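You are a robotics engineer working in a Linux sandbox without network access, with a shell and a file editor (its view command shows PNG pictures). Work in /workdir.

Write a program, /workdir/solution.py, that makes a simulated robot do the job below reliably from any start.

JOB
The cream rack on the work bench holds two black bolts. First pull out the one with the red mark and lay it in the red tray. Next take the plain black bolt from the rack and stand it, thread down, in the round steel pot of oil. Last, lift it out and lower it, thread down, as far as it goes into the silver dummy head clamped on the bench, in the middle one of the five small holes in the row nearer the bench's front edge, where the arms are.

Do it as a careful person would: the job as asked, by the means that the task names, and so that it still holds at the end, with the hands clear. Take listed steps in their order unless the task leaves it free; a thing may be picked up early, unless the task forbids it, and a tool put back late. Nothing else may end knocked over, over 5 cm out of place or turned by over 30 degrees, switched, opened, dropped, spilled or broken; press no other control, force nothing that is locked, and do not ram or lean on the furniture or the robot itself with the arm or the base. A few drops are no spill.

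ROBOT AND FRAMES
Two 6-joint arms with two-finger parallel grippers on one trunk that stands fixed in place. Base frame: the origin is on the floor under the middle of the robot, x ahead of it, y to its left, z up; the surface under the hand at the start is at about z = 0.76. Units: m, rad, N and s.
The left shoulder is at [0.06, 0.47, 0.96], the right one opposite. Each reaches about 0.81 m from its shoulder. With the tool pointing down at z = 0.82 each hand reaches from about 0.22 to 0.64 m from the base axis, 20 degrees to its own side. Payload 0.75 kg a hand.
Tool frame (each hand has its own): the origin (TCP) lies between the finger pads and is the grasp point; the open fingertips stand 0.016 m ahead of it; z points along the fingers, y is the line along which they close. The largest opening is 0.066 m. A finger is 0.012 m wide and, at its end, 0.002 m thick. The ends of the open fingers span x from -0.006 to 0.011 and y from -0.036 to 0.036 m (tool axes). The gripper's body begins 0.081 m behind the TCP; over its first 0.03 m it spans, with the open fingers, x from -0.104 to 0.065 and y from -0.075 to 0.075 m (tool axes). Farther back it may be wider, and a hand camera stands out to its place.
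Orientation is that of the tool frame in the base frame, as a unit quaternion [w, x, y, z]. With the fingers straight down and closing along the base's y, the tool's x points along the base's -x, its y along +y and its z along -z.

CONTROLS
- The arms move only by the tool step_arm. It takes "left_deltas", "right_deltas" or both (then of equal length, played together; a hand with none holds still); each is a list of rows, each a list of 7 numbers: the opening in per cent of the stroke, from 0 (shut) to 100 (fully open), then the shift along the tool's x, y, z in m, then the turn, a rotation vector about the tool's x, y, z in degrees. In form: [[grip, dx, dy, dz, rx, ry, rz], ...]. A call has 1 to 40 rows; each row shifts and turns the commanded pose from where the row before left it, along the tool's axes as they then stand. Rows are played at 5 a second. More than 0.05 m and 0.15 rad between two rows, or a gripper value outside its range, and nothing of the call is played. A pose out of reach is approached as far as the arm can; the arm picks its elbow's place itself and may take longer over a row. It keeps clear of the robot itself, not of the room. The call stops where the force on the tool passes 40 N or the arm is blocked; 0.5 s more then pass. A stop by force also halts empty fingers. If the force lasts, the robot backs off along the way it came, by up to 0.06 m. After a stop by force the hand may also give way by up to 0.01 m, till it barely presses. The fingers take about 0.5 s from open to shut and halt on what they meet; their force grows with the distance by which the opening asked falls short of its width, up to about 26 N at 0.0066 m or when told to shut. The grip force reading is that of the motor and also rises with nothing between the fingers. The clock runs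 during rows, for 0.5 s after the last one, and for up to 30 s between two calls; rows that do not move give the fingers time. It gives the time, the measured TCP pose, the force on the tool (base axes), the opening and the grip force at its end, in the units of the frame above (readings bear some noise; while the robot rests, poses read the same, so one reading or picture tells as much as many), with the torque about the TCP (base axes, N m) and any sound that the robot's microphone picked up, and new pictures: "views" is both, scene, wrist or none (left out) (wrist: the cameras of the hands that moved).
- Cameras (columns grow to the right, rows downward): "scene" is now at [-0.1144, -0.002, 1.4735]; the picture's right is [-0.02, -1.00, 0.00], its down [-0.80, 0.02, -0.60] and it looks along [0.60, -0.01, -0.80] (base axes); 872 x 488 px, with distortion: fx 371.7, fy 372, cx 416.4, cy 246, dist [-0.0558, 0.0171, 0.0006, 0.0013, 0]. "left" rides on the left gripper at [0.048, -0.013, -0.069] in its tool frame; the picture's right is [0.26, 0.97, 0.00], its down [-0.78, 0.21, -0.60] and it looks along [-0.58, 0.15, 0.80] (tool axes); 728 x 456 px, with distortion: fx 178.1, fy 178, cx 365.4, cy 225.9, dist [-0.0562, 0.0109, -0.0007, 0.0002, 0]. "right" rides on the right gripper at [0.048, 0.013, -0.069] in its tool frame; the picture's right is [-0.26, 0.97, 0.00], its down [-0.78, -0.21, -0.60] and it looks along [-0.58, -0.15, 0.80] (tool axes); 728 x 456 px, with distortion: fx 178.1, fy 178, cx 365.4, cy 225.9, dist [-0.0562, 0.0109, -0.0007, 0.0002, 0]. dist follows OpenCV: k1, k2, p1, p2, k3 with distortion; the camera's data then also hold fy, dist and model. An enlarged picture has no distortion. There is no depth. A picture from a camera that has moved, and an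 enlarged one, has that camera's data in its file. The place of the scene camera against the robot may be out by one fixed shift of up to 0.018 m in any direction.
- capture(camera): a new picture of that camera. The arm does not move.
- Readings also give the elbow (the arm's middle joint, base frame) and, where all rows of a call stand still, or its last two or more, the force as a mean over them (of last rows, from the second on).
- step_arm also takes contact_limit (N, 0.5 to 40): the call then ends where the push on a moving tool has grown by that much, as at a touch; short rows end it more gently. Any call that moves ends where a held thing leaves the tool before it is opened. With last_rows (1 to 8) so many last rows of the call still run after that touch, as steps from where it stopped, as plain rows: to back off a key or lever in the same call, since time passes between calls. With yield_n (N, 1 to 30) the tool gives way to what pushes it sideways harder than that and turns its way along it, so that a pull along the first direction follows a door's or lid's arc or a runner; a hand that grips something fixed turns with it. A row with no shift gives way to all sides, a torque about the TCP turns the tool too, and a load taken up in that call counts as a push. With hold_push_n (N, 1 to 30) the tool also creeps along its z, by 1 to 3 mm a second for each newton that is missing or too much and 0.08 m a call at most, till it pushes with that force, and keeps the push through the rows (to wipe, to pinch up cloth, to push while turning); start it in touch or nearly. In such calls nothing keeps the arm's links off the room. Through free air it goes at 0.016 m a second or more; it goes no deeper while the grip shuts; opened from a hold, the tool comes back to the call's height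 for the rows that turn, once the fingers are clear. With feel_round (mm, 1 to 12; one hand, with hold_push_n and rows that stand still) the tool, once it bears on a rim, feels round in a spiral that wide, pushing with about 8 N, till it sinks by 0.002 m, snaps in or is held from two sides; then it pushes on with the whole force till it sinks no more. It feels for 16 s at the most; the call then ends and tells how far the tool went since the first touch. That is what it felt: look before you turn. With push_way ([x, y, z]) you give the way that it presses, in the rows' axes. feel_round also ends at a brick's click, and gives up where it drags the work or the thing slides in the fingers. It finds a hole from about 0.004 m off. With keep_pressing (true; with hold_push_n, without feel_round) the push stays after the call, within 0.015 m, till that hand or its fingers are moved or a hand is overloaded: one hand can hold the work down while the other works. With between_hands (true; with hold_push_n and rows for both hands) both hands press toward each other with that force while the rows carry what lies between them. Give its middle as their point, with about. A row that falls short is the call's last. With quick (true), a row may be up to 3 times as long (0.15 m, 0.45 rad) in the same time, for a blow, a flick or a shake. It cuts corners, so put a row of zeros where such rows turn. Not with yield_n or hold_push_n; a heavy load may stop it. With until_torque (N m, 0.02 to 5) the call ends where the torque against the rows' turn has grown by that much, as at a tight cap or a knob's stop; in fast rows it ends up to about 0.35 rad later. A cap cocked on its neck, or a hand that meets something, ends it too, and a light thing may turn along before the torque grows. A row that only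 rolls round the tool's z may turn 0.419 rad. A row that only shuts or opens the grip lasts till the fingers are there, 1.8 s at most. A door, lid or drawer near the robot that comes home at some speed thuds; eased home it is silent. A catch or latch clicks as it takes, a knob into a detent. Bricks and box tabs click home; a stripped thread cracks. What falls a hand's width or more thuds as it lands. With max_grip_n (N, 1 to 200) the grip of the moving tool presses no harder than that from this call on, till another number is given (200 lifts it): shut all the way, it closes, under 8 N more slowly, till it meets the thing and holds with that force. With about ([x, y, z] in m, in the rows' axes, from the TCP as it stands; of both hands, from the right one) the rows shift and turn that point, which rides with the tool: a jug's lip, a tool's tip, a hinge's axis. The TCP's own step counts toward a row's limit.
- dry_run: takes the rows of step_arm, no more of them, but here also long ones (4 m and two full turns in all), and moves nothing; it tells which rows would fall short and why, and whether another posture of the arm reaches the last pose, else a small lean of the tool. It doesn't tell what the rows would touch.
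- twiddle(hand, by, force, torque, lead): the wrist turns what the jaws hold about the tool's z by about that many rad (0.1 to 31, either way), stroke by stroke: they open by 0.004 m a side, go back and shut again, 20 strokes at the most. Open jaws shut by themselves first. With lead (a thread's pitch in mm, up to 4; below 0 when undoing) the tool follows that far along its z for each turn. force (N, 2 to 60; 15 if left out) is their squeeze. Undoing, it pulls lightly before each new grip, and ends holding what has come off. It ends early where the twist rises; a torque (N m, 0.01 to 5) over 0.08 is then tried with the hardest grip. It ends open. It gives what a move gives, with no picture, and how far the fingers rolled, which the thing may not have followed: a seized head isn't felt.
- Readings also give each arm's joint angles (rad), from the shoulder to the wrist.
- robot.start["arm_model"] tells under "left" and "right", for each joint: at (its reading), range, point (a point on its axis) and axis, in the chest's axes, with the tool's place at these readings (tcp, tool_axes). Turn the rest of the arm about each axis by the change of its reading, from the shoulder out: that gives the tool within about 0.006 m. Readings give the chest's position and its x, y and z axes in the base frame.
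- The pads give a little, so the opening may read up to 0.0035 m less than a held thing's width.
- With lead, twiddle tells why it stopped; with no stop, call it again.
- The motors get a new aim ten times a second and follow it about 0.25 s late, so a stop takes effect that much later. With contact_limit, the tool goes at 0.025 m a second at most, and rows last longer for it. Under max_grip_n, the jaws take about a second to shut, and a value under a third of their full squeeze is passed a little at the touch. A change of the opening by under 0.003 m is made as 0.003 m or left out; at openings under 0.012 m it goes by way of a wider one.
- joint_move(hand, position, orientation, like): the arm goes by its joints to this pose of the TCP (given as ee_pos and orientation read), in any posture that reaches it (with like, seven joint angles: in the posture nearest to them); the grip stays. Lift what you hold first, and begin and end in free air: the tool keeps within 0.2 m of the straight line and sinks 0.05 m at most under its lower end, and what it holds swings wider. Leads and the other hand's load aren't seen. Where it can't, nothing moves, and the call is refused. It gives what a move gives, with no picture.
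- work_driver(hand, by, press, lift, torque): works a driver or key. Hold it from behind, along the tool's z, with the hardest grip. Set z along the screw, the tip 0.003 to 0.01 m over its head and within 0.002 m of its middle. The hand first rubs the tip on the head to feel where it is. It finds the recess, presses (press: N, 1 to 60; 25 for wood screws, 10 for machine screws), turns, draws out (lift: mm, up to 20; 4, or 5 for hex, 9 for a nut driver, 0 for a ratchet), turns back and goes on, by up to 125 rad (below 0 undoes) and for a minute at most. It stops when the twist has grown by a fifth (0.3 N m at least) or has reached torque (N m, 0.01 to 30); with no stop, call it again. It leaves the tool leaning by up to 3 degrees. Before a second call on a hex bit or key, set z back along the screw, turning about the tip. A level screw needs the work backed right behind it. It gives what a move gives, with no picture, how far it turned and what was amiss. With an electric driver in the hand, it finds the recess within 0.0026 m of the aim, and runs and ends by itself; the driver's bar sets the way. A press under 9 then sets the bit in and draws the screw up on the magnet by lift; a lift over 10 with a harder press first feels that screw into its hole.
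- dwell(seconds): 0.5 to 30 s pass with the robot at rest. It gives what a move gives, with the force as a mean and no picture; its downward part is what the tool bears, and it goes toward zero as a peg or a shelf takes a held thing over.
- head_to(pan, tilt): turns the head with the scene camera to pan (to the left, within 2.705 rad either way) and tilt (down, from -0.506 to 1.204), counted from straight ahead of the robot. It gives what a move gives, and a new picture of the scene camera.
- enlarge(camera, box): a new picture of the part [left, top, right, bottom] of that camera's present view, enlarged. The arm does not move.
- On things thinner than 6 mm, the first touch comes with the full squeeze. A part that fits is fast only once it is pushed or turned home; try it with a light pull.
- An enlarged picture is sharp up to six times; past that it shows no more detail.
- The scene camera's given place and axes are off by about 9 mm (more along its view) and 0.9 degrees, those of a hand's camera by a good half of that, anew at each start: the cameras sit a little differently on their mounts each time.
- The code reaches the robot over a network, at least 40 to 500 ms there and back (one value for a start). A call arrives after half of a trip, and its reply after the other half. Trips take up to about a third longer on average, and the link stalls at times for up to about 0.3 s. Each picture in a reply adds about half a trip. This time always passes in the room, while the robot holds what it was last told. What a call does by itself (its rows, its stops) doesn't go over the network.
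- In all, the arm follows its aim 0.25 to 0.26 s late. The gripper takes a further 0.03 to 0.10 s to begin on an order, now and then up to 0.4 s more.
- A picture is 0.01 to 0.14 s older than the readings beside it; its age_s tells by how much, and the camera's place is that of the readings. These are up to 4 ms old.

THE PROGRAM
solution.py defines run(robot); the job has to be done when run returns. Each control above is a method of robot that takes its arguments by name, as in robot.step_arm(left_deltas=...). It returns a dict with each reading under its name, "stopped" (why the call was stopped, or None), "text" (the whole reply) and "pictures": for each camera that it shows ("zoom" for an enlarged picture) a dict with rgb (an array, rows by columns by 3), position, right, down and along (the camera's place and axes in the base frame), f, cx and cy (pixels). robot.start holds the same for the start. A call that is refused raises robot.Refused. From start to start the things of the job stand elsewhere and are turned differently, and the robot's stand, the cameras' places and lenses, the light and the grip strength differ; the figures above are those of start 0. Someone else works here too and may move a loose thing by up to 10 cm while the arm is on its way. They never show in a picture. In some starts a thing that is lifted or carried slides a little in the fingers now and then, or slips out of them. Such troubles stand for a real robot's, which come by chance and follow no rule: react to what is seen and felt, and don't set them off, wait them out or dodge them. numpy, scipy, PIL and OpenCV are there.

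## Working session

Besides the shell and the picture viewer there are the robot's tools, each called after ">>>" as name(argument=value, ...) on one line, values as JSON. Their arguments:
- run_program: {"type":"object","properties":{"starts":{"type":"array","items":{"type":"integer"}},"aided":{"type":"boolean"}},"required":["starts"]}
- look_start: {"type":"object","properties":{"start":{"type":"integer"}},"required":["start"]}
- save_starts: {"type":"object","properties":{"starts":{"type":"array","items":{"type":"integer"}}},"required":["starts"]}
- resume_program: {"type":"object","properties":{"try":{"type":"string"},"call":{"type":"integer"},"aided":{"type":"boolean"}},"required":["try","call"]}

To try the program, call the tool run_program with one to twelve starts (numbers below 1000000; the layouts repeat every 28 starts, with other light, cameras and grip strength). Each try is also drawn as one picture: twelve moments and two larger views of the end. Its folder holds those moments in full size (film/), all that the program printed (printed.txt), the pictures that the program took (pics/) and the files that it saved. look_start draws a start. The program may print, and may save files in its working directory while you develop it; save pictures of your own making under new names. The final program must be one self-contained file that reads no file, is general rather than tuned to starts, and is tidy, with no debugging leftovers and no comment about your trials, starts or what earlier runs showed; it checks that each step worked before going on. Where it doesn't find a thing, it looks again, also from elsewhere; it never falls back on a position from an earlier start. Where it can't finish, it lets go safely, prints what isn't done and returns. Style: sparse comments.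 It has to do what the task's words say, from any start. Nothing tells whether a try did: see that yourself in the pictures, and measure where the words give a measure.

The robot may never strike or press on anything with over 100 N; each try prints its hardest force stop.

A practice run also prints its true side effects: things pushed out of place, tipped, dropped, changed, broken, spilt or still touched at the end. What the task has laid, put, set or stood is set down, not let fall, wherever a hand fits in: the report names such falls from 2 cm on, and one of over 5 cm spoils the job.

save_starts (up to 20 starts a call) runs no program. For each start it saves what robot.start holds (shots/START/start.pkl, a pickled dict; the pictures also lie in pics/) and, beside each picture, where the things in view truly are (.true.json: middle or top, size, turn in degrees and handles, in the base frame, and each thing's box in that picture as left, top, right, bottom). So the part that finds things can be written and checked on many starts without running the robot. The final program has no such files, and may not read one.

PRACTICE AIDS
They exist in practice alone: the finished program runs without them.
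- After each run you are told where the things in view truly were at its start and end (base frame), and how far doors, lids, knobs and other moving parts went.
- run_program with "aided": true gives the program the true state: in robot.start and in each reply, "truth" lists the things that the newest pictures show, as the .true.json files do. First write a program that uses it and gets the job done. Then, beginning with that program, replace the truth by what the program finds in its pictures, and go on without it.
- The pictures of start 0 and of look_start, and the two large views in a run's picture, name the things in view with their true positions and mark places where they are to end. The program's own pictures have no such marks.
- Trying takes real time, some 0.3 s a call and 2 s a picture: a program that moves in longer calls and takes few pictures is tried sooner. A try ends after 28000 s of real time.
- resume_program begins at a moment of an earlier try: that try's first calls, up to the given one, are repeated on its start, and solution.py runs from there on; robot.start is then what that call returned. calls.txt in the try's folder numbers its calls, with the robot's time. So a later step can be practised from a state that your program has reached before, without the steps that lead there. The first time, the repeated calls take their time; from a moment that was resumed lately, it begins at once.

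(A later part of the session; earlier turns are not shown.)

View /workdir/tmp/m.png

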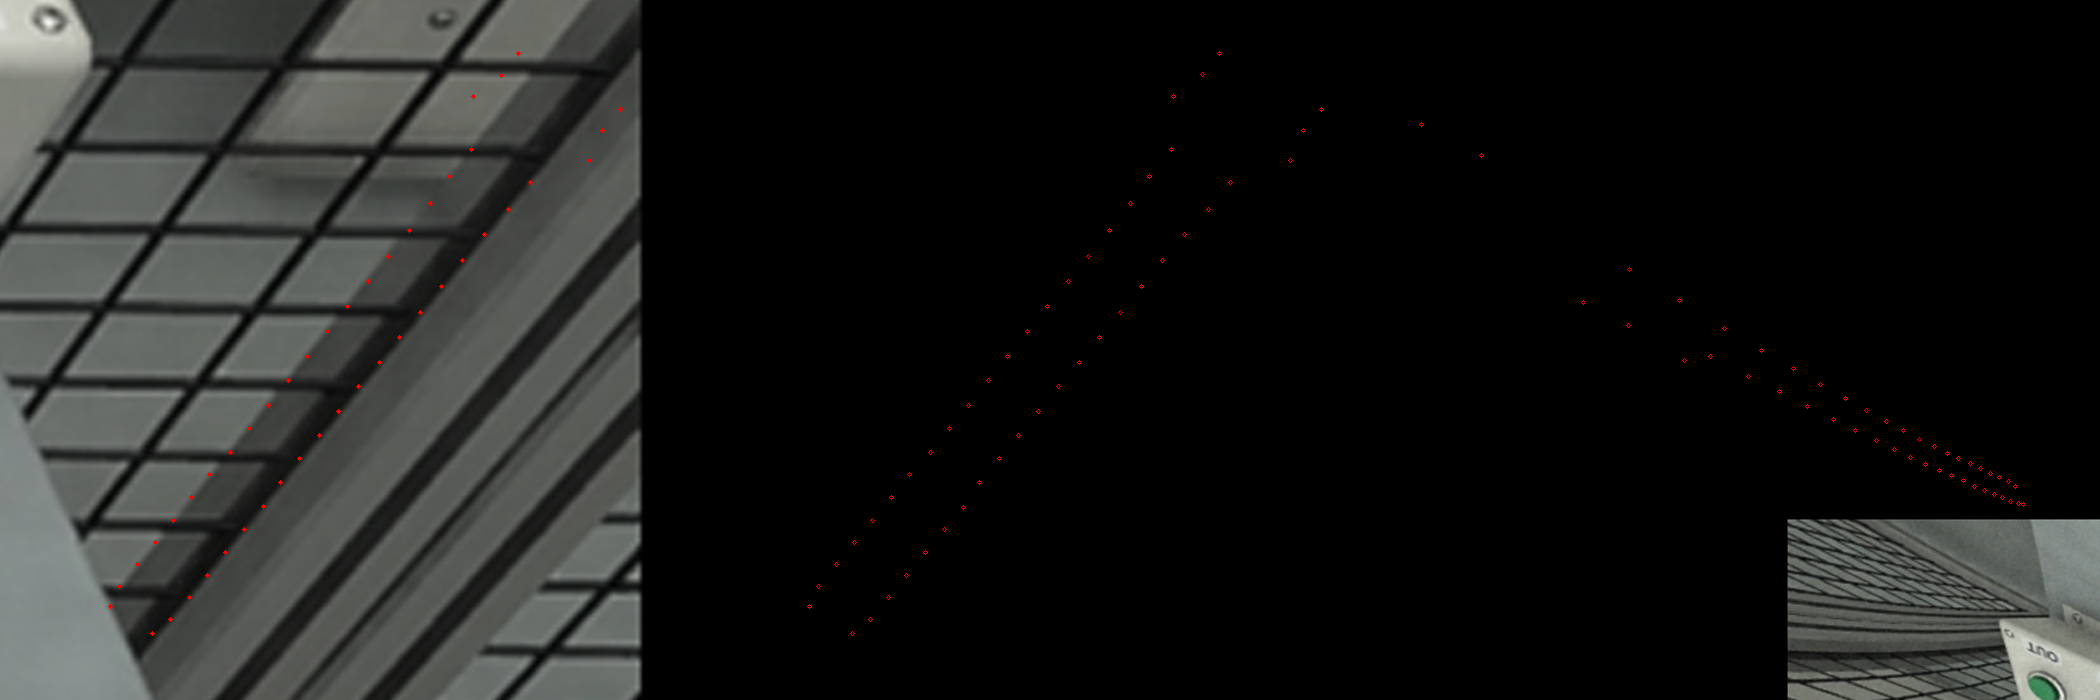

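```bash
cd /workdir && wc -l src/*.py && cat src/a_kin.py src/b_cal.py
```

```text
  236 src/a_kin.py
  315 src/b_cal.py
  197 src/b_see.py
  125 src/c_arm.py
  172 src/d_cell.py
  143 src/e_plan.py
  428 src/f_job.py
   13 src/g_run.py
 1629 total
"""Put the red-marked bolt in the tray, oil the plain bolt and set it in the dummy head.

The arms and cameras are calibrated on the hole patterns of the head and the rack.
All places are in the frame that this gives: the base frame with the bench at BENCH.
"""
import contextlib
import functools
import itertools
from collections import namedtuple

import cv2
import numpy as np
from scipy.ndimage import map_coordinates
from scipy.optimize import least_squares
from scipy.spatial.transform import Rotation
from scipy.special import expit

UP = np.array([0.0, 0.0, 1.0])
DEG = np.pi / 180

# Sizes of the things, in m.
BENCH = 0.76
BENCH_MIDDLE, BENCH_HALF = np.array([0.5, 0.1, BENCH]), np.array([0.34, 0.7, 0.2])
HEAD_TOP, RACK_TOP = BENCH + 0.114, BENCH + 0.06
RACK_FLOOR = BENCH + 0.006
HOLE_DEPTH = 0.102
BOLT_LENGTH, SHANK_LENGTH, THREAD_LENGTH = 0.142, 0.129, 0.04
POT_RIM, POT_FLOOR, OIL_LEVEL, POT_RADIUS = BENCH + 0.06, BENCH + 0.004, BENCH + 0.008, 0.039
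TRAY_RIM, TRAY_FLOOR, TRAY_HALF, TRAY_DRAFT = BENCH + 0.04, BENCH + 0.004, np.array([0.085, 0.055]), 0.04
# Holes as x, y, z and radius, from the middle of the top face.
HOLES = {
    'head': np.array([(0, 0.096 * k, 0, 0.0265) for k in (-1.5, -0.5, 0.5, 1.5)]
                     + [(x, 0.096 * k, -0.001, 0.0057) for x in (-0.0477, 0.0477) for k in range(-2, 3)]),
    'rack': np.array([(0.05 * k, y, 0, 0.0063) for k in range(-2, 3) for y in (-0.022, 0.022)]),
}

# The robot. Joint angles are kept with the right arm's signs and without the fixed third joint.
HANDS = ('right', 'left')
OTHER = {'right': 'left', 'left': 'right'}
SHOULDER = {'right': np.array([0.06, -0.47, 0.96]), 'left': np.array([0.06, 0.47, 0.96])}
SIGN = {'right': np.ones(6), 'left': np.array([-1, 1, 1, -1, 1, -1.0])}
ELBOW_OFFSET, UPPER_ARM, FOREARM, HAND_LENGTH = 0.05955, 0.3, 0.3, 0.1998
LOWEST = np.array([-2.3, -1.75, 0.62, -2.99, -1.77, -2.99])
HIGHEST = np.array([2.3, 1.19, 3.05, 2.99, 2.14, 2.99])
STROKE = 0.066


class Trouble(Exception):
    """A step did not work."""


# ---------------------------------------------------------------- geometry

def unit(v):
    v = np.asarray(v, float)
    return v / np.linalg.norm(v, axis=-1, keepdims=True)


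def turn(vector):
    return cv2.Rodrigues(np.array(vector, float))[0]


def rotvec(R):
    return Rotation.from_matrix(R).as_rotvec()


def frame(p=(0, 0, 0), R=None):
    T = np.eye(4)
    T[:3, 3] = p
    if R is not None:
        T[:3, :3] = R
    return T


def inverse(T):
    return frame(-T[:3, :3].T @ T[:3, 3], T[:3, :3].T)


def apply(T, points):
    return np.asarray(points) @ T[:3, :3].T + T[:3, 3]


def nudge(six):
    return frame(six[:3], turn(six[3:]))


def gap(A, B):
    """Shift and turn from pose A to pose B, in A's axes."""
    D = inverse(A) @ B
    return np.r_[D[:3, 3], rotvec(D[:3, :3])]


def shifted(T, v):
    return frame(T[:3, 3] + v, T[:3, :3])


def between(A, B, part):
    return A @ nudge(gap(A, B) * part)


def flat(azimuth):
    azimuth = np.asarray(azimuth, float)
    return np.stack([np.cos(azimuth), np.sin(azimuth), 0 * azimuth], -1)


def bearing(hand, p):
    return np.arctan2(p[1] - SHOULDER[hand][1], p[0] - SHOULDER[hand][0])


def pointing(p, azimuth, pitch, roll=0.0):
    """Tool pose whose fingers point along the azimuth and down by the pitch."""
    return frame(p, turn(azimuth * UP) @ turn([0, np.pi / 2 + pitch, 0]) @ turn(roll * UP))


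def slopes(function, x, step=1e-5):
    y = function(x)
    return np.column_stack([(function(x + step * e) - y) / step for e in np.eye(len(x))])


# ---------------------------------------------------------------- kinematics

def links(hand, q, extra=(0, 0, 0)):
    """Frames of the upper arm (at the shoulder), the forearm (at the elbow) and the tool."""
    upper = frame(SHOULDER[hand], turn([0, 0, q[0]]) @ turn([0, q[1], 0]))
    fore = upper @ frame([ELBOW_OFFSET, 0, UPPER_ARM + extra[0]], turn([0, q[2], 0]))
    wrist = turn([0, 0, q[3]]) @ turn([0, q[4], 0]) @ turn([0, 0, q[5]])
    tool = fore @ frame((FOREARM + extra[1]) * UP + (HAND_LENGTH + extra[2]) * wrist[:, 2], wrist)
    return upper, fore, tool


def forward(hand, q):
    return links(hand, q)[2]


def gravity_load(hand, q):
    """Rough torque of the arm's own weight about each joint."""
    upper, fore, tool = links(hand, q)
    wrist = apply(fore, FOREARM * UP)
    masses = [(1, 0.8, apply(upper, 0.2 * UP)), (2, 0.8, apply(fore, 0.19 * UP)), (5, 0.75, apply(tool, -0.11 * UP))]
    axes = [UP, upper[:3, 1], upper[:3, 1], fore[:3, 2], fore[:3, :3] @ [-np.sin(q[3]), np.cos(q[3]), 0], tool[:3, 2]]
    pivots = [upper[:3, 3], upper[:3, 3], fore[:3, 3], wrist, wrist, wrist]
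    load = np.zeros(6)
    for j, (axis, pivot) in enumerate(zip(axes, pivots)):
        lever = sum(mass * (centre - pivot) for last, mass, centre in masses if last >= j)
        load[j] = 9.81 * (axis[1] * lever[0] - axis[0] * lever[1])
    return load


def postures(hand, T, margin=0.08):
    """The elbow-up joint angles, that far within the joints' ranges, that put the tool at T."""
    w = T[:3, 3] - HAND_LENGTH * T[:3, 2] - SHOULDER[hand]
    span, upper = np.linalg.norm(w), np.hypot(ELBOW_OFFSET, UPPER_ARM)
    if not 0.05 < span < upper + FOREARM:
        return []
    bend = np.arctan2(ELBOW_OFFSET, UPPER_ARM)
    shoulder = np.arccos(w[2] / span) - np.arccos((upper ** 2 + span ** 2 - FOREARM ** 2) / (2 * upper * span)) - bend
    elbow = np.arccos((span ** 2 - upper ** 2 - FOREARM ** 2) / (2 * upper * FOREARM)) + bend
    waist = np.arctan2(w[1], w[0])
    R = (turn([0, 0, waist]) @ turn([0, shoulder + elbow, 0])).T @ T[:3, :3]
    found = []
    for s in (1, -1):
        q = np.array([waist, shoulder, elbow, np.arctan2(s * R[1, 2], s * R[0, 2]),
                      s * np.arccos(np.clip(R[2, 2], -1, 1)), np.arctan2(s * R[2, 1], -s * R[2, 0])])
        if (q > LOWEST + margin).all() and (q < HIGHEST - margin).all():
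            found.append(q)
    return found


def posture_near(hand, T, q, margin=0.08):
    return min(postures(hand, T, margin), key=lambda c: np.abs(c - q).sum(), default=None)


# ---------------------------------------------------------------- clearance

def box(T, low, high):
    low, high = np.array(low, float), np.array(high, float)
    return T @ frame((low + high) / 2), (high - low) / 2


def lattice(low, high, spacing):
    counts = np.ceil((np.array(high) - low) / spacing).astype(int) + 1
    return np.array(list(itertools.product(*map(np.linspace, low, high, counts))))


# Sections through a finger: z, least x, greatest x, thickness.
FINGER = np.array([(17, -3, 8, 1), (5, -8, 10, 7), (-8, -13, 13, 13), (-21, -18, 16, 19), (-35, -23, 19, 25),
                   (-50, -29, 27, 28), (-61, -26, 25, 28), (-72, -22, 22, 28)]) / 1000
ARM_PARTS = (((-0.03, -0.035, 0.06), (0.09, 0.035, 0.33)), ((-0.035, -0.04, -0.03), (0.035, 0.04, 0.32)))
FOREARM_POINTS = lattice(*ARM_PARTS[1], 0.045)


def palm_parts(hand):
    side = 0.013 if hand == 'right' else -0.013
    return [((-0.026, -0.077, -0.102), (0.022, 0.077, -0.071)), ((-0.117, -0.03, -0.14), (-0.03, 0.03, -0.093)),
            ((0.022, side - 0.013, -0.09), (0.066, side + 0.013, -0.074)),
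            ((0.044, side - 0.013, -0.074), (0.056, side + 0.013, -0.066)), ((-0.04, -0.035, -0.2), (0.033, 0.035, -0.102))]


def hand_boxes(hand, T, width):
    parts = palm_parts(hand)
    sections = np.vstack([np.linspace(FINGER[0], FINGER[3], 8), FINGER[4:]])
    for pair in zip(sections, sections[1:]):
        (far, back, _, _), (near, _, front, thick) = np.min(pair, 0), np.max(pair, 0)
        parts += [((back, width / 2, far), (front, width / 2 + thick, near)),
                  ((back, -width / 2 - thick, far), (front, -width / 2, near))]
    return [box(T, *part) for part in parts]


def arm_boxes(hand, frames, width):
    return [box(T, *part) for T, part in zip(frames, ARM_PARTS)] + hand_boxes(hand, frames[2], width)


@functools.cache
def hand_points(hand, millimetres):
    half = millimetres / 2000
    fingers = [lattice((back, half, z), (front, half + thick, z), 0.015) for z, back, front, thick in FINGER]
    return np.vstack([*fingers, *(f * [1, -1, 1] for f in fingers), *(lattice(*part, 0.02) for part in palm_parts(hand))])


def arm_points(hand, frames, width):
    return np.vstack([apply(frames[2], hand_points(hand, round(1000 * width))), apply(frames[1], FOREARM_POINTS)])


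def clearance(points, boxes):
    """Least distance of the points from the boxes; below zero inside."""
    least = 1.0
    middle = points.mean(0)
    radius = np.linalg.norm(points - middle, axis=1).max()
    for T, half in boxes:
        if np.linalg.norm(np.maximum(np.abs((middle - T[:3, 3]) @ T[:3, :3]) - half, 0)) > radius + min(least, 0.05):
            continue
        d = np.abs((points - T[:3, 3]) @ T[:3, :3]) - half
        least = min(least, (np.linalg.norm(np.maximum(d, 0), axis=1) + np.minimum(d.max(1), 0)).min())
    return least


# ---------------------------------------------------------------- pictures

class View:
    """A picture with its camera's pose: x to the right, y down, z along the view."""

    def __init__(self, camera, picture):
        self.camera = camera
        self.rgb = np.asarray(picture['rgb'])
        self.grey = self.rgb.mean(2).astype(np.float32)
        self.f = np.array([picture['f'], picture.get('fy', picture['f'])], float)
        self.centre = np.array([picture['cx'], picture['cy']], float)
        self.dist = np.array(picture.get('dist', np.zeros(5)), float)
        U, _, V = np.linalg.svd(np.column_stack([picture['right'], picture['down'], picture['along']]))
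        self.reading = frame(picture['position'], U @ V)
        self.pose = self.reading
        self.arms = []
        self.screen([], [])

    @property
    def eye(self):
        return self.pose[:3, 3]

    def project(self, points, pose=None):
        pose = self.pose if pose is None else pose
        d = (np.asarray(points) - pose[:3, 3]) @ pose[:3, :3]
        depth = np.maximum(d[..., 2], 0.3 * np.hypot(d[..., 0], d[..., 1]) + 1e-6)
        x, y = d[..., 0] / depth, d[..., 1] / depth
        k1, k2, p1, p2, k3 = self.dist
        r2 = x * x + y * y
        k = 1 + r2 * (k1 + r2 * (k2 + r2 * k3))
        return np.stack([x * k + 2 * p1 * x * y + p2 * (r2 + 2 * x * x),
                         y * k + 2 * p2 * x * y + p1 * (r2 + 2 * y * y)], -1) * self.f + self.centre

    def rays(self, pixels):
        K = np.array([[self.f[0], 0, self.centre[0]], [0, self.f[1], self.centre[1]], [0, 0, 1]])
        xy = cv2.undistortPointsIter(np.array(pixels, float).reshape(-1, 1, 2), K, self.dist, None, None,
                                     (cv2.TERM_CRITERIA_COUNT, 30, 0)).reshape(-1, 2)
        return unit(np.c_[xy, np.ones(len(xy))]) @ self.pose[:3, :3].T

    def on_level(self, pixels, z):
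        rays = self.rays(pixels)
        return self.eye + rays * (z - self.eye[2]) / np.minimum(rays[:, 2:], -0.02)

    def scale(self, points):
        """Pixels per metre at the points."""
        return self.f[0] / np.maximum((np.asarray(points) - self.eye) @ self.pose[:3, 2], 0.02)

    def shows(self, points, border=0):
        uv = self.project(points)
        return ((uv >= border) & (uv <= np.array(self.grey.shape[::-1]) - 1 - border)).all(-1)

    def tones(self):
        """Logarithm of the colours, with the picture's usual grey as zero."""
        tones = np.log(blurred(self.rgb.astype(np.float32), 0.7) + 15)
        pale = (self.grey > np.percentile(self.grey, 40)) & (np.ptp(tones, axis=2) < 0.35)
        return tones - np.median(tones[pale] if pale.any() else tones[0], axis=0)

    def screen(self, solid, dark):
        """Note what hides things: solid boxes what lies behind them, dark ones and the arms all along the ray."""
        rows, columns = np.mgrid[2:self.grey.shape[0] + 2:4, 2:self.grey.shape[1] + 2:4]
        rays = self.rays(np.stack([columns, rows], -1))
        free = np.where(ray_lengths(self.eye, rays, dark + self.arms) < 9, 0, ray_lengths(self.eye, rays, solid))
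        self.free = np.pad(free.reshape(rows.shape), 1)
        return self

    def sees(self, points, pixels=None):
        pixels = self.project(points) if pixels is None else pixels
        cell = np.clip(pixels // 4 + 1, 0, np.array(self.free.shape[::-1]) - 1).astype(int)
        return np.linalg.norm(points - self.eye, axis=-1) < self.free[cell[..., 1], cell[..., 0]]

    def tones_at(self, pixels):
        return cv2.remap(self.tones, pixels.astype(np.float32), None, cv2.INTER_LINEAR, borderMode=cv2.BORDER_REPLICATE)

    def step(self, inside, outside, stations):
        """How much these pairs of pixels look like a bolt's edge, from 0 to 1: dark steel, or thread amber with oil."""
        red, green, blue = np.moveaxis(self.tones_at(outside) - self.tones_at(inside), -1, 0)
        step = np.maximum(np.maximum(red, green), blue)
        step = np.maximum(step, np.where(stations < THREAD_LENGTH, blue - red, np.where(stations > SHANK_LENGTH, -0.5, -0.2) * green))
        return np.maximum(step, 0) / (np.abs(step) + 0.4)


def ray_lengths(eye, rays, boxes):
    lengths = np.full(len(rays), 9.0)
    for T, half in boxes:
        start, way = (eye - T[:3, 3]) @ T[:3, :3], rays @ T[:3, :3] + 1e-9
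        near, far = ((s * half * np.sign(way) - start) / way for s in (-1, 1))
        near = near.max(1)
        lengths = np.where((near > 0.025) & (near < far.min(1)), np.minimum(lengths, near), lengths)
    return lengths


def sample(image, pixels):
    return map_coordinates(image, [pixels[..., 1], pixels[..., 0]], order=1, cval=np.nan)


def blurred(image, sigma):
    return cv2.GaussianBlur(image, (0, 0), max(sigma, 0.5))


def brightening_edges(grey, pixels, normals, reach):
    """Along each normal, the offset of the sharpest step from dark to bright, and its height."""
    offsets = np.arange(-reach - 1.5, reach + 1.51, 0.5)
    profile = np.nan_to_num(sample(grey, pixels[:, None] + offsets[:, None] * normals[:, None]), nan=-1e4)
    rise = profile[:, 4:] - profile[:, :-4]
    offsets = offsets[2:-2]
    peak = rise.argmax(1)
    height = rise.max(1)
    weight = np.clip(rise - 0.6 * height[:, None], 1e-9, None) * (np.abs(offsets - offsets[peak, None]) < 2.1)
    sound = (profile.min(1) >= 0) & (peak > 0) & (peak < len(offsets) - 1)
    return weight @ offsets / weight.sum(1), np.where(sound, height, 0)


def dark_spots(view):
    """Dark ellipses on a bright ground, as column, row and long diameter."""
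    grey = blurred(view.grey, 0.6)
    ring = np.linspace(0, 2 * np.pi, 16, endpoint=False)
    spots = []
    for level in (45, 65, 90, 120, 150):
        for outline in cv2.findContours((grey < level).astype(np.uint8), cv2.RETR_LIST, cv2.CHAIN_APPROX_NONE)[0]:
            area = -cv2.contourArea(outline, True)
            if len(outline) < 5 or area <= 0:
                continue
            middle, (short, long), angle = cv2.fitEllipse(outline)
            if not 2 < long < 400 or short < 0.15 * long:
                continue
            if abs(area / (np.pi * short * long / 4) - 1) > (0.1 if area > 40 else 0.35):
                continue
            around = np.c_[(0.6 * short + 2.5) * np.cos(ring), (0.6 * long + 2.5) * np.sin(ring)]
            outside = sample(grey, middle + around @ turn(angle * DEG * UP)[:2, :2].T)
            inside = sample(grey, np.array([middle]))[0]
            if np.percentile(outside, 20) > max(1.5 * inside, 70):
                spots.append((abs(level - (inside + np.median(outside)) / 2), *middle, long + 1, short + 1))
    kept = []
    for _, u, v, long, short in sorted(spots):
        if all(np.hypot(u - k[0], v - k[1]) > 0.4 * short + 1.5 for k in kept):
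            kept.append((u, v, long))
    return np.array(kept).reshape(-1, 3)


def find_pattern(views, name, height):
    """Middle and turn of the head's or the rack's hole pattern, wherever it lies on the bench."""
    holes = HOLES[name]
    seen, radii = [], []
    for view in views:
        spots = dark_spots(view)
        if len(spots):
            points = view.on_level(spots[:, :2], height)
            seen.append(points[:, 0] + 1j * points[:, 1])
            radii.append(spots[:, 2] / view.scale(points) / 2)
    if not seen:
        return None
    seen, radii = np.concatenate(seen), np.concatenate(radii)
    model = holes[:, 0] + 1j * holes[:, 1]
    alike = np.abs(np.log(radii / holes[:, 3:])) < 0.4
    best, found = 0.55 * len(holes), None
    for a, b in itertools.combinations(range(len(holes)), 2):
        for i, j in itertools.product(np.flatnonzero(alike[a]), np.flatnonzero(alike[b])):
            spin = (seen[j] - seen[i]) / (model[b] - model[a])
            if abs(abs(spin) - 1) > 0.07:
                continue
            middle = seen[i] - spin * model[a]
            misses = np.where(alike, np.abs((middle + spin * model)[:, None] - seen), 1).min(1)
            score = np.exp(-(misses / 0.006) ** 2).sum()
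            if score > best:
                best, found = score, (middle.real, middle.imag, np.angle(spin ** 2) / 2)
    return found


def match_spots(view, holes, doubt):
    """Pairs of hole and dark spot, for a camera whose direction is in doubt by that angle."""
    spots = dark_spots(view)
    if len(spots) < 3:
        return [], []
    seen, wanted = view.rays(spots[:, :2]), unit(holes[:, :3] - view.eye)
    ratio = spots[:, 2] / (2 * holes[:, 3] * view.scale(holes[:, :3]))[:, None]
    possible = (wanted @ seen.T > np.cos(doubt)) & (ratio > 0.55) & (ratio < 2.2)
    weight = np.where(holes[:, 3] > 0.01, 2, 1)
    best, pairs = 4.5, ([], [])
    for (a, i), (b, j) in itertools.combinations(zip(*np.nonzero(possible)), 2):
        apart = np.linalg.norm(wanted[a] - wanted[b])
        if apart < 0.1 or abs(np.linalg.norm(seen[i] - seen[j]) - apart) > 0.1 * apart:
            continue
        spin = Rotation.align_vectors(wanted[[a, b]], seen[[i, j]])[0]
        misses = np.where(possible, np.linalg.norm(wanted[:, None] - spin.apply(seen), axis=2), 1)
        score = weight @ np.exp(-(misses.min(1) / 0.015) ** 2)
        if score > best and spin.magnitude() < doubt:
            hit = np.flatnonzero(misses.min(1) < 0.02)
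            best, pairs = score, (hit, spots[misses.argmin(1)[hit], :2])
    return pairs


# ---------------------------------------------------------------- calibration

class Calibration:
    """A Kalman filter over the places of the head and the rack and the flaws of arms and cameras."""

    # Shift and tilt of the base, joint offsets, sag under load, link lengths, camera mount.
    ARM_SPREAD = np.r_[[0.003] * 3, [0.25 * DEG] * 2, np.array([0.7, 0.7, 1, 2, 2, 2]) * DEG,
                       np.array([0.05, 0.2, 0.3]) * DEG, [0.001] * 3, [0.004] * 3, [0.5 * DEG] * 3]
    PART = {'head': slice(0, 4), 'rack': slice(4, 8), 'scene': slice(8, 17),
            'right': slice(17, 40), 'left': slice(40, 63)}
    JITTER = np.r_[[0.0003] * 3, [0.05 * DEG] * 3]

    def __init__(self):
        spread = np.r_[0.03, 0.03, 0.0003, 3 * DEG, 0.03, 0.03, 0.0003, 3 * DEG,
                       [0.007] * 3, [0.8 * DEG] * 3, [0.01] * 3, self.ARM_SPREAD, self.ARM_SPREAD]
        self.x = np.zeros(len(spread))
        self.cov = np.diag(spread ** 2)

    def place(self, name, x=None):
        four = (self.x if x is None else x)[self.PART[name]]
        return frame(four[:3], turn(four[3] * UP))

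    def holes(self, x=None):
        return np.vstack([np.c_[apply(self.place(name, x), holes[:, :3]), holes[:, 3]] for name, holes in HOLES.items()])

    def joint_errors(self, hand, q, flaws):
        errors = flaws[5:11].copy()
        errors[[1, 2, 4]] += flaws[11:14] * gravity_load(hand, q)[[1, 2, 4]]
        return errors

    def links(self, hand, q, x=None):
        """True frames of the arm whose joints read q."""
        flaws = (self.x if x is None else x)[self.PART[hand]]
        base = frame(SHOULDER[hand] + flaws[:3], turn([*flaws[3:5], 0])) @ frame(-SHOULDER[hand])
        return [base @ T for T in links(hand, q + self.joint_errors(hand, q, flaws), flaws[14:17])]

    def joints_for(self, hand, T, near):
        """Joint readings at which the tool truly is at T."""
        aim, q = T, near
        for _ in range(3):
            errors = self.joint_errors(hand, q, self.x[self.PART[hand]])
            q = posture_near(hand, aim, q + errors, 0)
            if q is None:
                raise Trouble('a pose is out of reach')
            q = q - errors
            aim = T @ inverse(self.links(hand, q)[2]) @ aim
        return q

    def camera(self, camera, reading, q, x=None):
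        flaws = (self.x if x is None else x)[self.PART[camera]]
        if camera == 'scene':
            return shifted(reading @ nudge(flaws[:6]), flaws[6:])
        return self.links(camera, q, x)[2] @ inverse(forward(camera, q)) @ reading @ nudge(flaws[17:])

    def learn(self, view, q):
        """Fit the view's pose to the holes that it shows. Tells whether it showed enough of them."""
        before = self.camera(view.camera, view.reading, q)
        mean = np.r_[self.x[:8], np.zeros(6)]
        G = slopes(lambda x: np.r_[x[:8], gap(before, self.camera(view.camera, view.reading, q, x))], self.x)
        cov = G @ self.cov @ G.T + np.diag(np.r_[np.zeros(8), self.JITTER ** 2])
        root = np.linalg.cholesky(cov)

        def fit(misses, start):
            def residuals(w):
                z = mean + root @ w
                e = misses(self.holes(z), before @ nudge(z[8:]))
                return np.r_[np.sign(e) * np.sqrt(2 * np.log1p(e * e / 2)), w]
            result = least_squares(residuals, start, x_scale='jac', max_nfev=30)
            view.pose = before @ nudge((mean + root @ result.x)[8:])
            return result

        view.pose = before
        holes = self.holes()
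        shown = np.flatnonzero(view.shows(holes[:, :3]))
        if len(shown) < 3:
            return False
        spread = slopes(lambda z: unit(apply(inverse(before @ nudge(z[8:])), self.holes(z)[shown, :3])).ravel(), mean)
        doubt = 3 * np.linalg.norm((spread @ root).reshape(len(shown), -1), axis=1).max()
        w = np.zeros(14)
        if doubt * view.f[0] > 4:
            hit, pixels = match_spots(view, holes[shown], min(doubt + 0.02, 0.2))
            if len(hit) < 3:
                return False
            for noise in (0.03 * view.f[0], 0.006 * view.f[0]):
                w = fit(lambda h, T: (view.project(h[shown[hit], :3], T) - pixels).ravel() / noise, w).x
        for reach in (2.5, 1.5):
            owner, spoke, pixels, normals, noise = hole_edges(view, self.holes(mean + root @ w), reach)
            if len(owner) < 30 or len(set(owner)) < 3:
                view.pose = before
                return False

            def rim_misses(holes, T):
                off = ((view.project(holes[owner, :3] + spoke, T) - pixels) * normals).sum(1)
                return (off - np.clip(off, -1.5, 1.5).mean()) / noise  # blur shifts all rims alike

            result = fit(rim_misses, w)
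            w = result.x
        if np.median(np.abs(result.fun[:-14])) > 0.7 or np.abs(w).max() > 7:
            view.pose = before
            return False
        gain = self.cov @ G.T @ np.linalg.inv(root).T
        self.x = self.x + gain @ w
        self.cov = self.cov - gain @ (np.eye(14) - np.linalg.inv(result.jac.T @ result.jac)) @ gain.T
        return True


def hole_edges(view, holes, reach):
    """Measured points on the holes' rims, each with its hole and its offset from that hole's middle."""
    holes_shown = np.flatnonzero(view.shows(holes[:, :3], -40))
    counts = np.where(holes[holes_shown, 3] > 0.01, 32, 12)
    owner = np.repeat(holes_shown, counts)
    angle = np.concatenate([np.linspace(0, 2 * np.pi, n, endpoint=False) for n in counts])
    spoke = holes[owner, 3:] * flat(angle)
    pixels = view.project(holes[owner, :3] + spoke)
    along = view.project(holes[owner, :3] + holes[owner, 3:] * flat(angle + 0.01)) - pixels
    normals = unit(np.c_[-along[:, 1], along[:, 0]] + 1e-12)
    scale = view.scale(holes[owner, :3])
    offset, height = brightening_edges(view.grey, pixels, normals, reach * max(1, 0.0006 * np.median(scale)))
    good = (height > 25) & view.sees(holes[owner, :3] + spoke + 0.004 * UP)
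    pixels = pixels + offset[:, None] * normals
    return owner[good], spoke[good], pixels[good], normals[good], np.hypot(0.4, 0.00025 * scale[good])
```

```bash
cd /workdir && cat src/b_see.py
```

```text
# ---------------------------------------------------------------- finding things

def fit_patch(view, colour, level, outline, guesses, least_area):
    """Fit an outline to each patch of a colour on the bench. Gives the parameters of the best fit, or None.

    The outline gives, for parameters and rays, how far outside the thing each ray passes.
    """
    scale = view.scale(view.on_level([view.centre], level))[0]
    step = max(1, int(0.0015 * scale))
    bridge = int(0.02 * scale / step)
    rows, columns = np.mgrid[:colour.shape[0]:step, :colour.shape[1]:step]
    pixels = np.stack([columns, rows], -1)
    rays = view.rays(pixels).reshape(*rows.shape, 3)
    points = view.on_level(pixels, level).reshape(rays.shape)
    seen = view.sees(points) & (np.abs(points - BENCH_MIDDLE) < BENCH_HALF).all(-1)
    coloured = (colour[::step, ::step] & seen).astype(np.uint8)
    count, labels = cv2.connectedComponents(cv2.dilate(coloured, np.ones((bridge, bridge), np.uint8)))
    labels *= coloured
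    best, found = 0.75, None
    for label in range(1, count):
        inside = points[labels == label]
        area = len(inside) * (step / view.scale(inside[0])) ** 2
        if area < least_area:
            continue
        patch = cv2.fillConvexPoly(np.zeros(rows.shape), cv2.convexHull(pixels[labels == label] // step), 1)
        middle = inside.mean(0)
        near = seen & (np.linalg.norm(points - middle, axis=-1) < np.linalg.norm(inside - middle, axis=1).max() + 0.05)
        for guess in guesses(middle):
            for softness in (0.006, 0.0015):
                guess = least_squares(lambda v: expit(-outline(v, rays[near]) / softness) - patch[near], guess,
                                      x_scale='jac', max_nfev=20).x
            drawn, shown = outline(guess, rays[near]) < 0, patch[near] > 0
            overlap = (drawn & shown).sum() / (drawn | shown).sum()
            if overlap > best and shown.sum() > 0.45 * (outline(guess, rays.reshape(-1, 3)) < 0).sum():
                best, found = overlap, guess
    return found


def crossing(view, rays, z):
    return view.eye[:2] + rays[:, :2] * (z - view.eye[2]) / np.minimum(rays[:, 2:], -0.02)


def find_tray(view):
    """The frame in the middle of the red tray's rim."""
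    def outline(v, rays):
        spin = turn(v[2] * UP)[:2, :2]
        return np.min([(np.abs((crossing(view, rays, z) - v[:2]) @ spin) - TRAY_HALF + TRAY_DRAFT * (TRAY_RIM - z)).max(1)
                       for z in np.linspace(BENCH, TRAY_RIM, 6)], axis=0)

    red, green, blue = view.tones.transpose(2, 0, 1)
    found = fit_patch(view, red - np.maximum(green, blue) > 0.35, BENCH + 0.02, outline,
                      lambda p: [(*p[:2], yaw * DEG) for yaw in (0, 60, 120)], 0.006)
    return None if found is None else frame((*found[:2], TRAY_RIM), turn(found[2] * UP))


def find_pot(view):
    """The frame in the middle of the pot's rim, from the part of the oil that shows inside it."""
    def outline(v, rays):
        return np.max([np.linalg.norm(crossing(view, rays, z) - v, axis=1) for z in (OIL_LEVEL, POT_RIM)], axis=0) - POT_RADIUS

    red, green, blue = view.tones.transpose(2, 0, 1)
    oil = (np.minimum(red, green) - blue > 0.2) & (green > -1) | (view.rgb[..., :2].min(2) > 245)
    found = fit_patch(view, oil, OIL_LEVEL + 0.01, outline,
                      lambda p: [crossing(view, unit([p - view.eye]), (OIL_LEVEL + POT_RIM) / 2)[0]], 0.0006)
    return None if found is None else frame((*found, POT_RIM))


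# Places along a bolt at which its outline is tested, and its radius there.
STATIONS = np.r_[np.linspace(0.005, 0.122, 19), 0.131, 0.137]
GIRTH = np.interp(STATIONS, [0.038, 0.04, 0.108, 0.114, 0.128, 0.131, 0.134], [48, 44, 44, 48, 48, 93, 80]) / 1e4


def bolt_evidence(view, tips, axes, slack):
    """For each supposed bolt, how well the picture shows its outline, and how much of that is in sight."""
    middles = tips[:, None] + STATIONS[:, None] * axes[:, None]
    pixels = view.project(middles)
    spokes = view.project(middles + 0.001 * unit(np.cross(axes, tips - view.eye))[:, None]) - pixels
    inner, outer = (1000 * r[:, None] * spokes for r in (np.maximum(GIRTH - 1.3 * slack, 0), GIRTH + slack))
    sides = [view.step(pixels + s * inner, pixels + s * outer, STATIONS) for s in (-1, 1)]
    seen = view.sees(middles, pixels)
    blank = expit((view.tones_at(pixels)[..., 0] + 0.5) / 0.1) * np.exp(-(np.maximum(*sides) / 0.15) ** 2)
    evidence = ((0.4 * np.maximum(*sides) + 0.6 * np.minimum(*sides) - 0.7 * blank) * seen).sum(1)
    sight = seen.sum(1)
    for end, way, radius in ((0, -1, 0.0037), (BOLT_LENGTH, 1, 0.0078)):
        point = tips + end * axes
        cosine = np.abs((unit(point - view.eye) * axes).sum(1, keepdims=True))
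        stretch = way * axes / np.sqrt(np.maximum(1 - cosine ** 2, 0.04))
        inside, outside = (view.project(point + (radius * cosine + d) * stretch)[:, None] for d in (-1.5 * slack, 1.5 * slack))
        seen = 2 * view.sees(point)
        evidence, sight = evidence + seen * view.step(inside, outside, np.array([end]))[:, 0], sight + seen
    sidelong = np.minimum(2 * np.linalg.norm(np.cross(axes, unit(middles[:, 10] - view.eye)), axis=1), 1) ** 2
    return sidelong * evidence, sidelong * sight


def fit_bolt(views, supposed, guesses):
    """Breed the guesses, in m, till they fit the pictures. Gives the best tip and axis, and the evidence for them.

    Supposed turns guesses into tips, axes and how unlikely they are.
    """
    random, first = np.random.default_rng(0), guesses
    for slack in np.maximum(np.geomspace(0.003, 0.0003, 30), 0.0007):
        tips, axes, odds = supposed(guesses)
        evidence, sight = np.sum([np.hstack([bolt_evidence(view, tips[k:k + 20000], axes[k:k + 20000], slack)
                                             for k in range(0, len(tips), 20000)]) for view in views], axis=0)
        best = np.argsort(odds + 0.15 * sight - evidence)[:100]
        a, b, c = guesses[best][random.integers(100, size=(3, 1500))]
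        stride, jitter = random.uniform(0, 1, (2, 1500, 1)) ** 2
        young = a + stride * (b - c) + 2 * jitter * random.normal(0, slack, a.shape)
        young = np.where(random.uniform(size=a.shape) < 0.06, random.choice(first, len(a)), young)
        guesses = np.vstack([guesses[best], young])
    best = best[:30]
    return tips[best].mean(0), unit(axes[best].mean(0)), evidence[best].mean(), sight[best].mean()


def measure_bolt(views, prior, spread):
    """The frame of a bolt that is near the prior one, or None.

    The spread is that of the shift of its middle, in its own axes, and of its two leans.
    """
    lever = BOLT_LENGTH / 2
    spread = np.array(spread) * [1, 1, 1, lever, lever]

    def supposed(d):
        axes = unit(np.c_[d[:, 3:], np.full(len(d), lever)])
        return apply(prior, d[:, :3] + lever * (UP - axes)), axes @ prior[:3, :3].T, np.log1p((d / spread) ** 2 / 3).sum(1)

    tip, axis, evidence, sight = fit_bolt(views, supposed, spread * np.random.default_rng(0).standard_t(4, (40000, 5)))
    measure_bolt.last = evidence, sight
    if evidence < max(3.5, 0.25 * sight):
        return None
    y = unit(prior[:3, 1] - axis * (prior[:3, 1] @ axis))
    return frame(tip, np.column_stack([np.cross(y, axis), y, axis]))


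def resting_between(ends, boxes):
    """Tips, axes and odds for fit_bolt, of bolts whose ends are guessed and which should rest on the boxes."""
    tips, heads = ends[:, :3], ends[:, 3:]
    axes = unit(heads - tips)
    lower = np.where(axes[:, 2:] > 0, tips, heads)
    floor = np.full(len(ends), BENCH)
    for T, half in boxes:
        over = (np.abs((lower - T[:3, 3]) @ T[:3, :2]) < half[:2]).all(1) & (lower[:, 2] > T[2, 3] + half[2] - 0.01)
        floor = np.where(over, np.maximum(floor, T[2, 3] + half[2]), floor)
    odds = np.log1p(((lower[:, 2] - floor - 0.005) / 0.005) ** 2) + np.clip(4 * axes[:, 2], 0, 0.5) + np.clip(-4 * axes[:, 2], 0, 1.2)
    odds += ((np.linalg.norm(heads - tips, axis=1) - BOLT_LENGTH) / 0.01) ** 2
    odds += 10 * (np.abs(lower - BENCH_MIDDLE) > BENCH_HALF).any(1)
    return (tips + heads - BOLT_LENGTH * axes) / 2, axes, odds


def fit_resting(views, guesses, boxes):
    tip, axis, evidence, sight = fit_bolt(views, lambda ends: resting_between(ends, boxes), guesses)
    fit_resting.last = evidence, sight
    if evidence < max(3.5 * len(views), 0.3 * sight):
        return None
    return pointing(tip, np.arctan2(axis[1], axis[0]), -np.arcsin(axis[2]))


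def spot_bolt(view, earlier, boxes):
    """The frame of a bolt that shows where an earlier view has none, or None. Its distance is a guess."""
    random, count = np.random.default_rng(0), 200000
    width = int(0.02 * view.scale(view.on_level([view.centre], BENCH))[0])
    rows, columns = np.nonzero(cv2.morphologyEx(view.tones[..., 0], cv2.MORPH_BLACKHAT, np.ones((width, width))) > 0.3)
    rays = view.rays(np.c_[columns, rows])
    ground = view.eye + rays * (ray_lengths(view.eye, rays, boxes)[:, None] - 0.005)
    before = sample(cv2.erode(earlier.tones[..., 0], np.ones((3, 3))), earlier.project(ground))
    shown = np.flatnonzero((before > view.tones[rows, columns, 0] + 0.3) & view.sees(ground)
                           & (np.abs(ground - BENCH_MIDDLE) < BENCH_HALF).all(1))
    if len(shown) < 0.3 * width ** 2:
        return None
    pick = random.choice(shown, count)
    rise = random.uniform(0, np.pi / 2, (count, 1)) * (random.uniform(size=(count, 1)) < 0.6)
    ways = np.cos(rise) * flat(random.uniform(0, 2 * np.pi, count)) + np.sin(rise) * UP
    along = random.uniform(0, BOLT_LENGTH, (count, 1)) * ways
    height = np.where(random.uniform(size=count) < 0.6, BENCH + 0.005, ground[pick, 2]) + along[:, 2]
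    lower = view.eye + rays[pick] * ((height - view.eye[2]) / rays[pick, 2])[:, None] - along
    upper = lower + BOLT_LENGTH * ways
    return fit_resting([view], np.where(random.uniform(size=(count, 1)) < 0.6, np.c_[lower, upper], np.c_[upper, lower]), boxes)


def triangulate_bolt(views, eye, ends, boxes):
    """The frame of a bolt whose ends, either way round, lie about on the rays from the eye through these."""
    random = np.random.default_rng(0)
    rays = unit(ends - eye)
    guesses = eye + rays * (BENCH + 0.2 * random.uniform(size=(300000, 2, 1)) ** 3 - eye[2]) / rays[:, 2:]
    guesses += random.normal(0, 0.002, guesses.shape) + random.normal(0, 0.01, (len(guesses), 2, 1)) * unit(ends[1] - ends[0])
    guesses = guesses[np.abs(np.linalg.norm(guesses[:, 1] - guesses[:, 0], axis=1) - BOLT_LENGTH) < 0.005][:30000]
    return fit_resting(views, np.vstack([guesses, guesses[:, ::-1]]).reshape(-1, 6), boxes)


def band_redness(view, pose):
    """How red the side of the bolt's head is."""
    band = apply(pose, 0.0075 * flat(np.linspace(0, 2 * np.pi, 48))[:, None] + np.linspace(0.133, 0.139, 4)[:, None] * UP)
    facing = (band - apply(pose, 0.136 * UP)) @ unit(view.eye - pose[:3, 3]) > 0
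    red, green, blue = view.tones_at(view.project(band))[facing].T
    return np.percentile(red - np.maximum(green, blue), 70)
```

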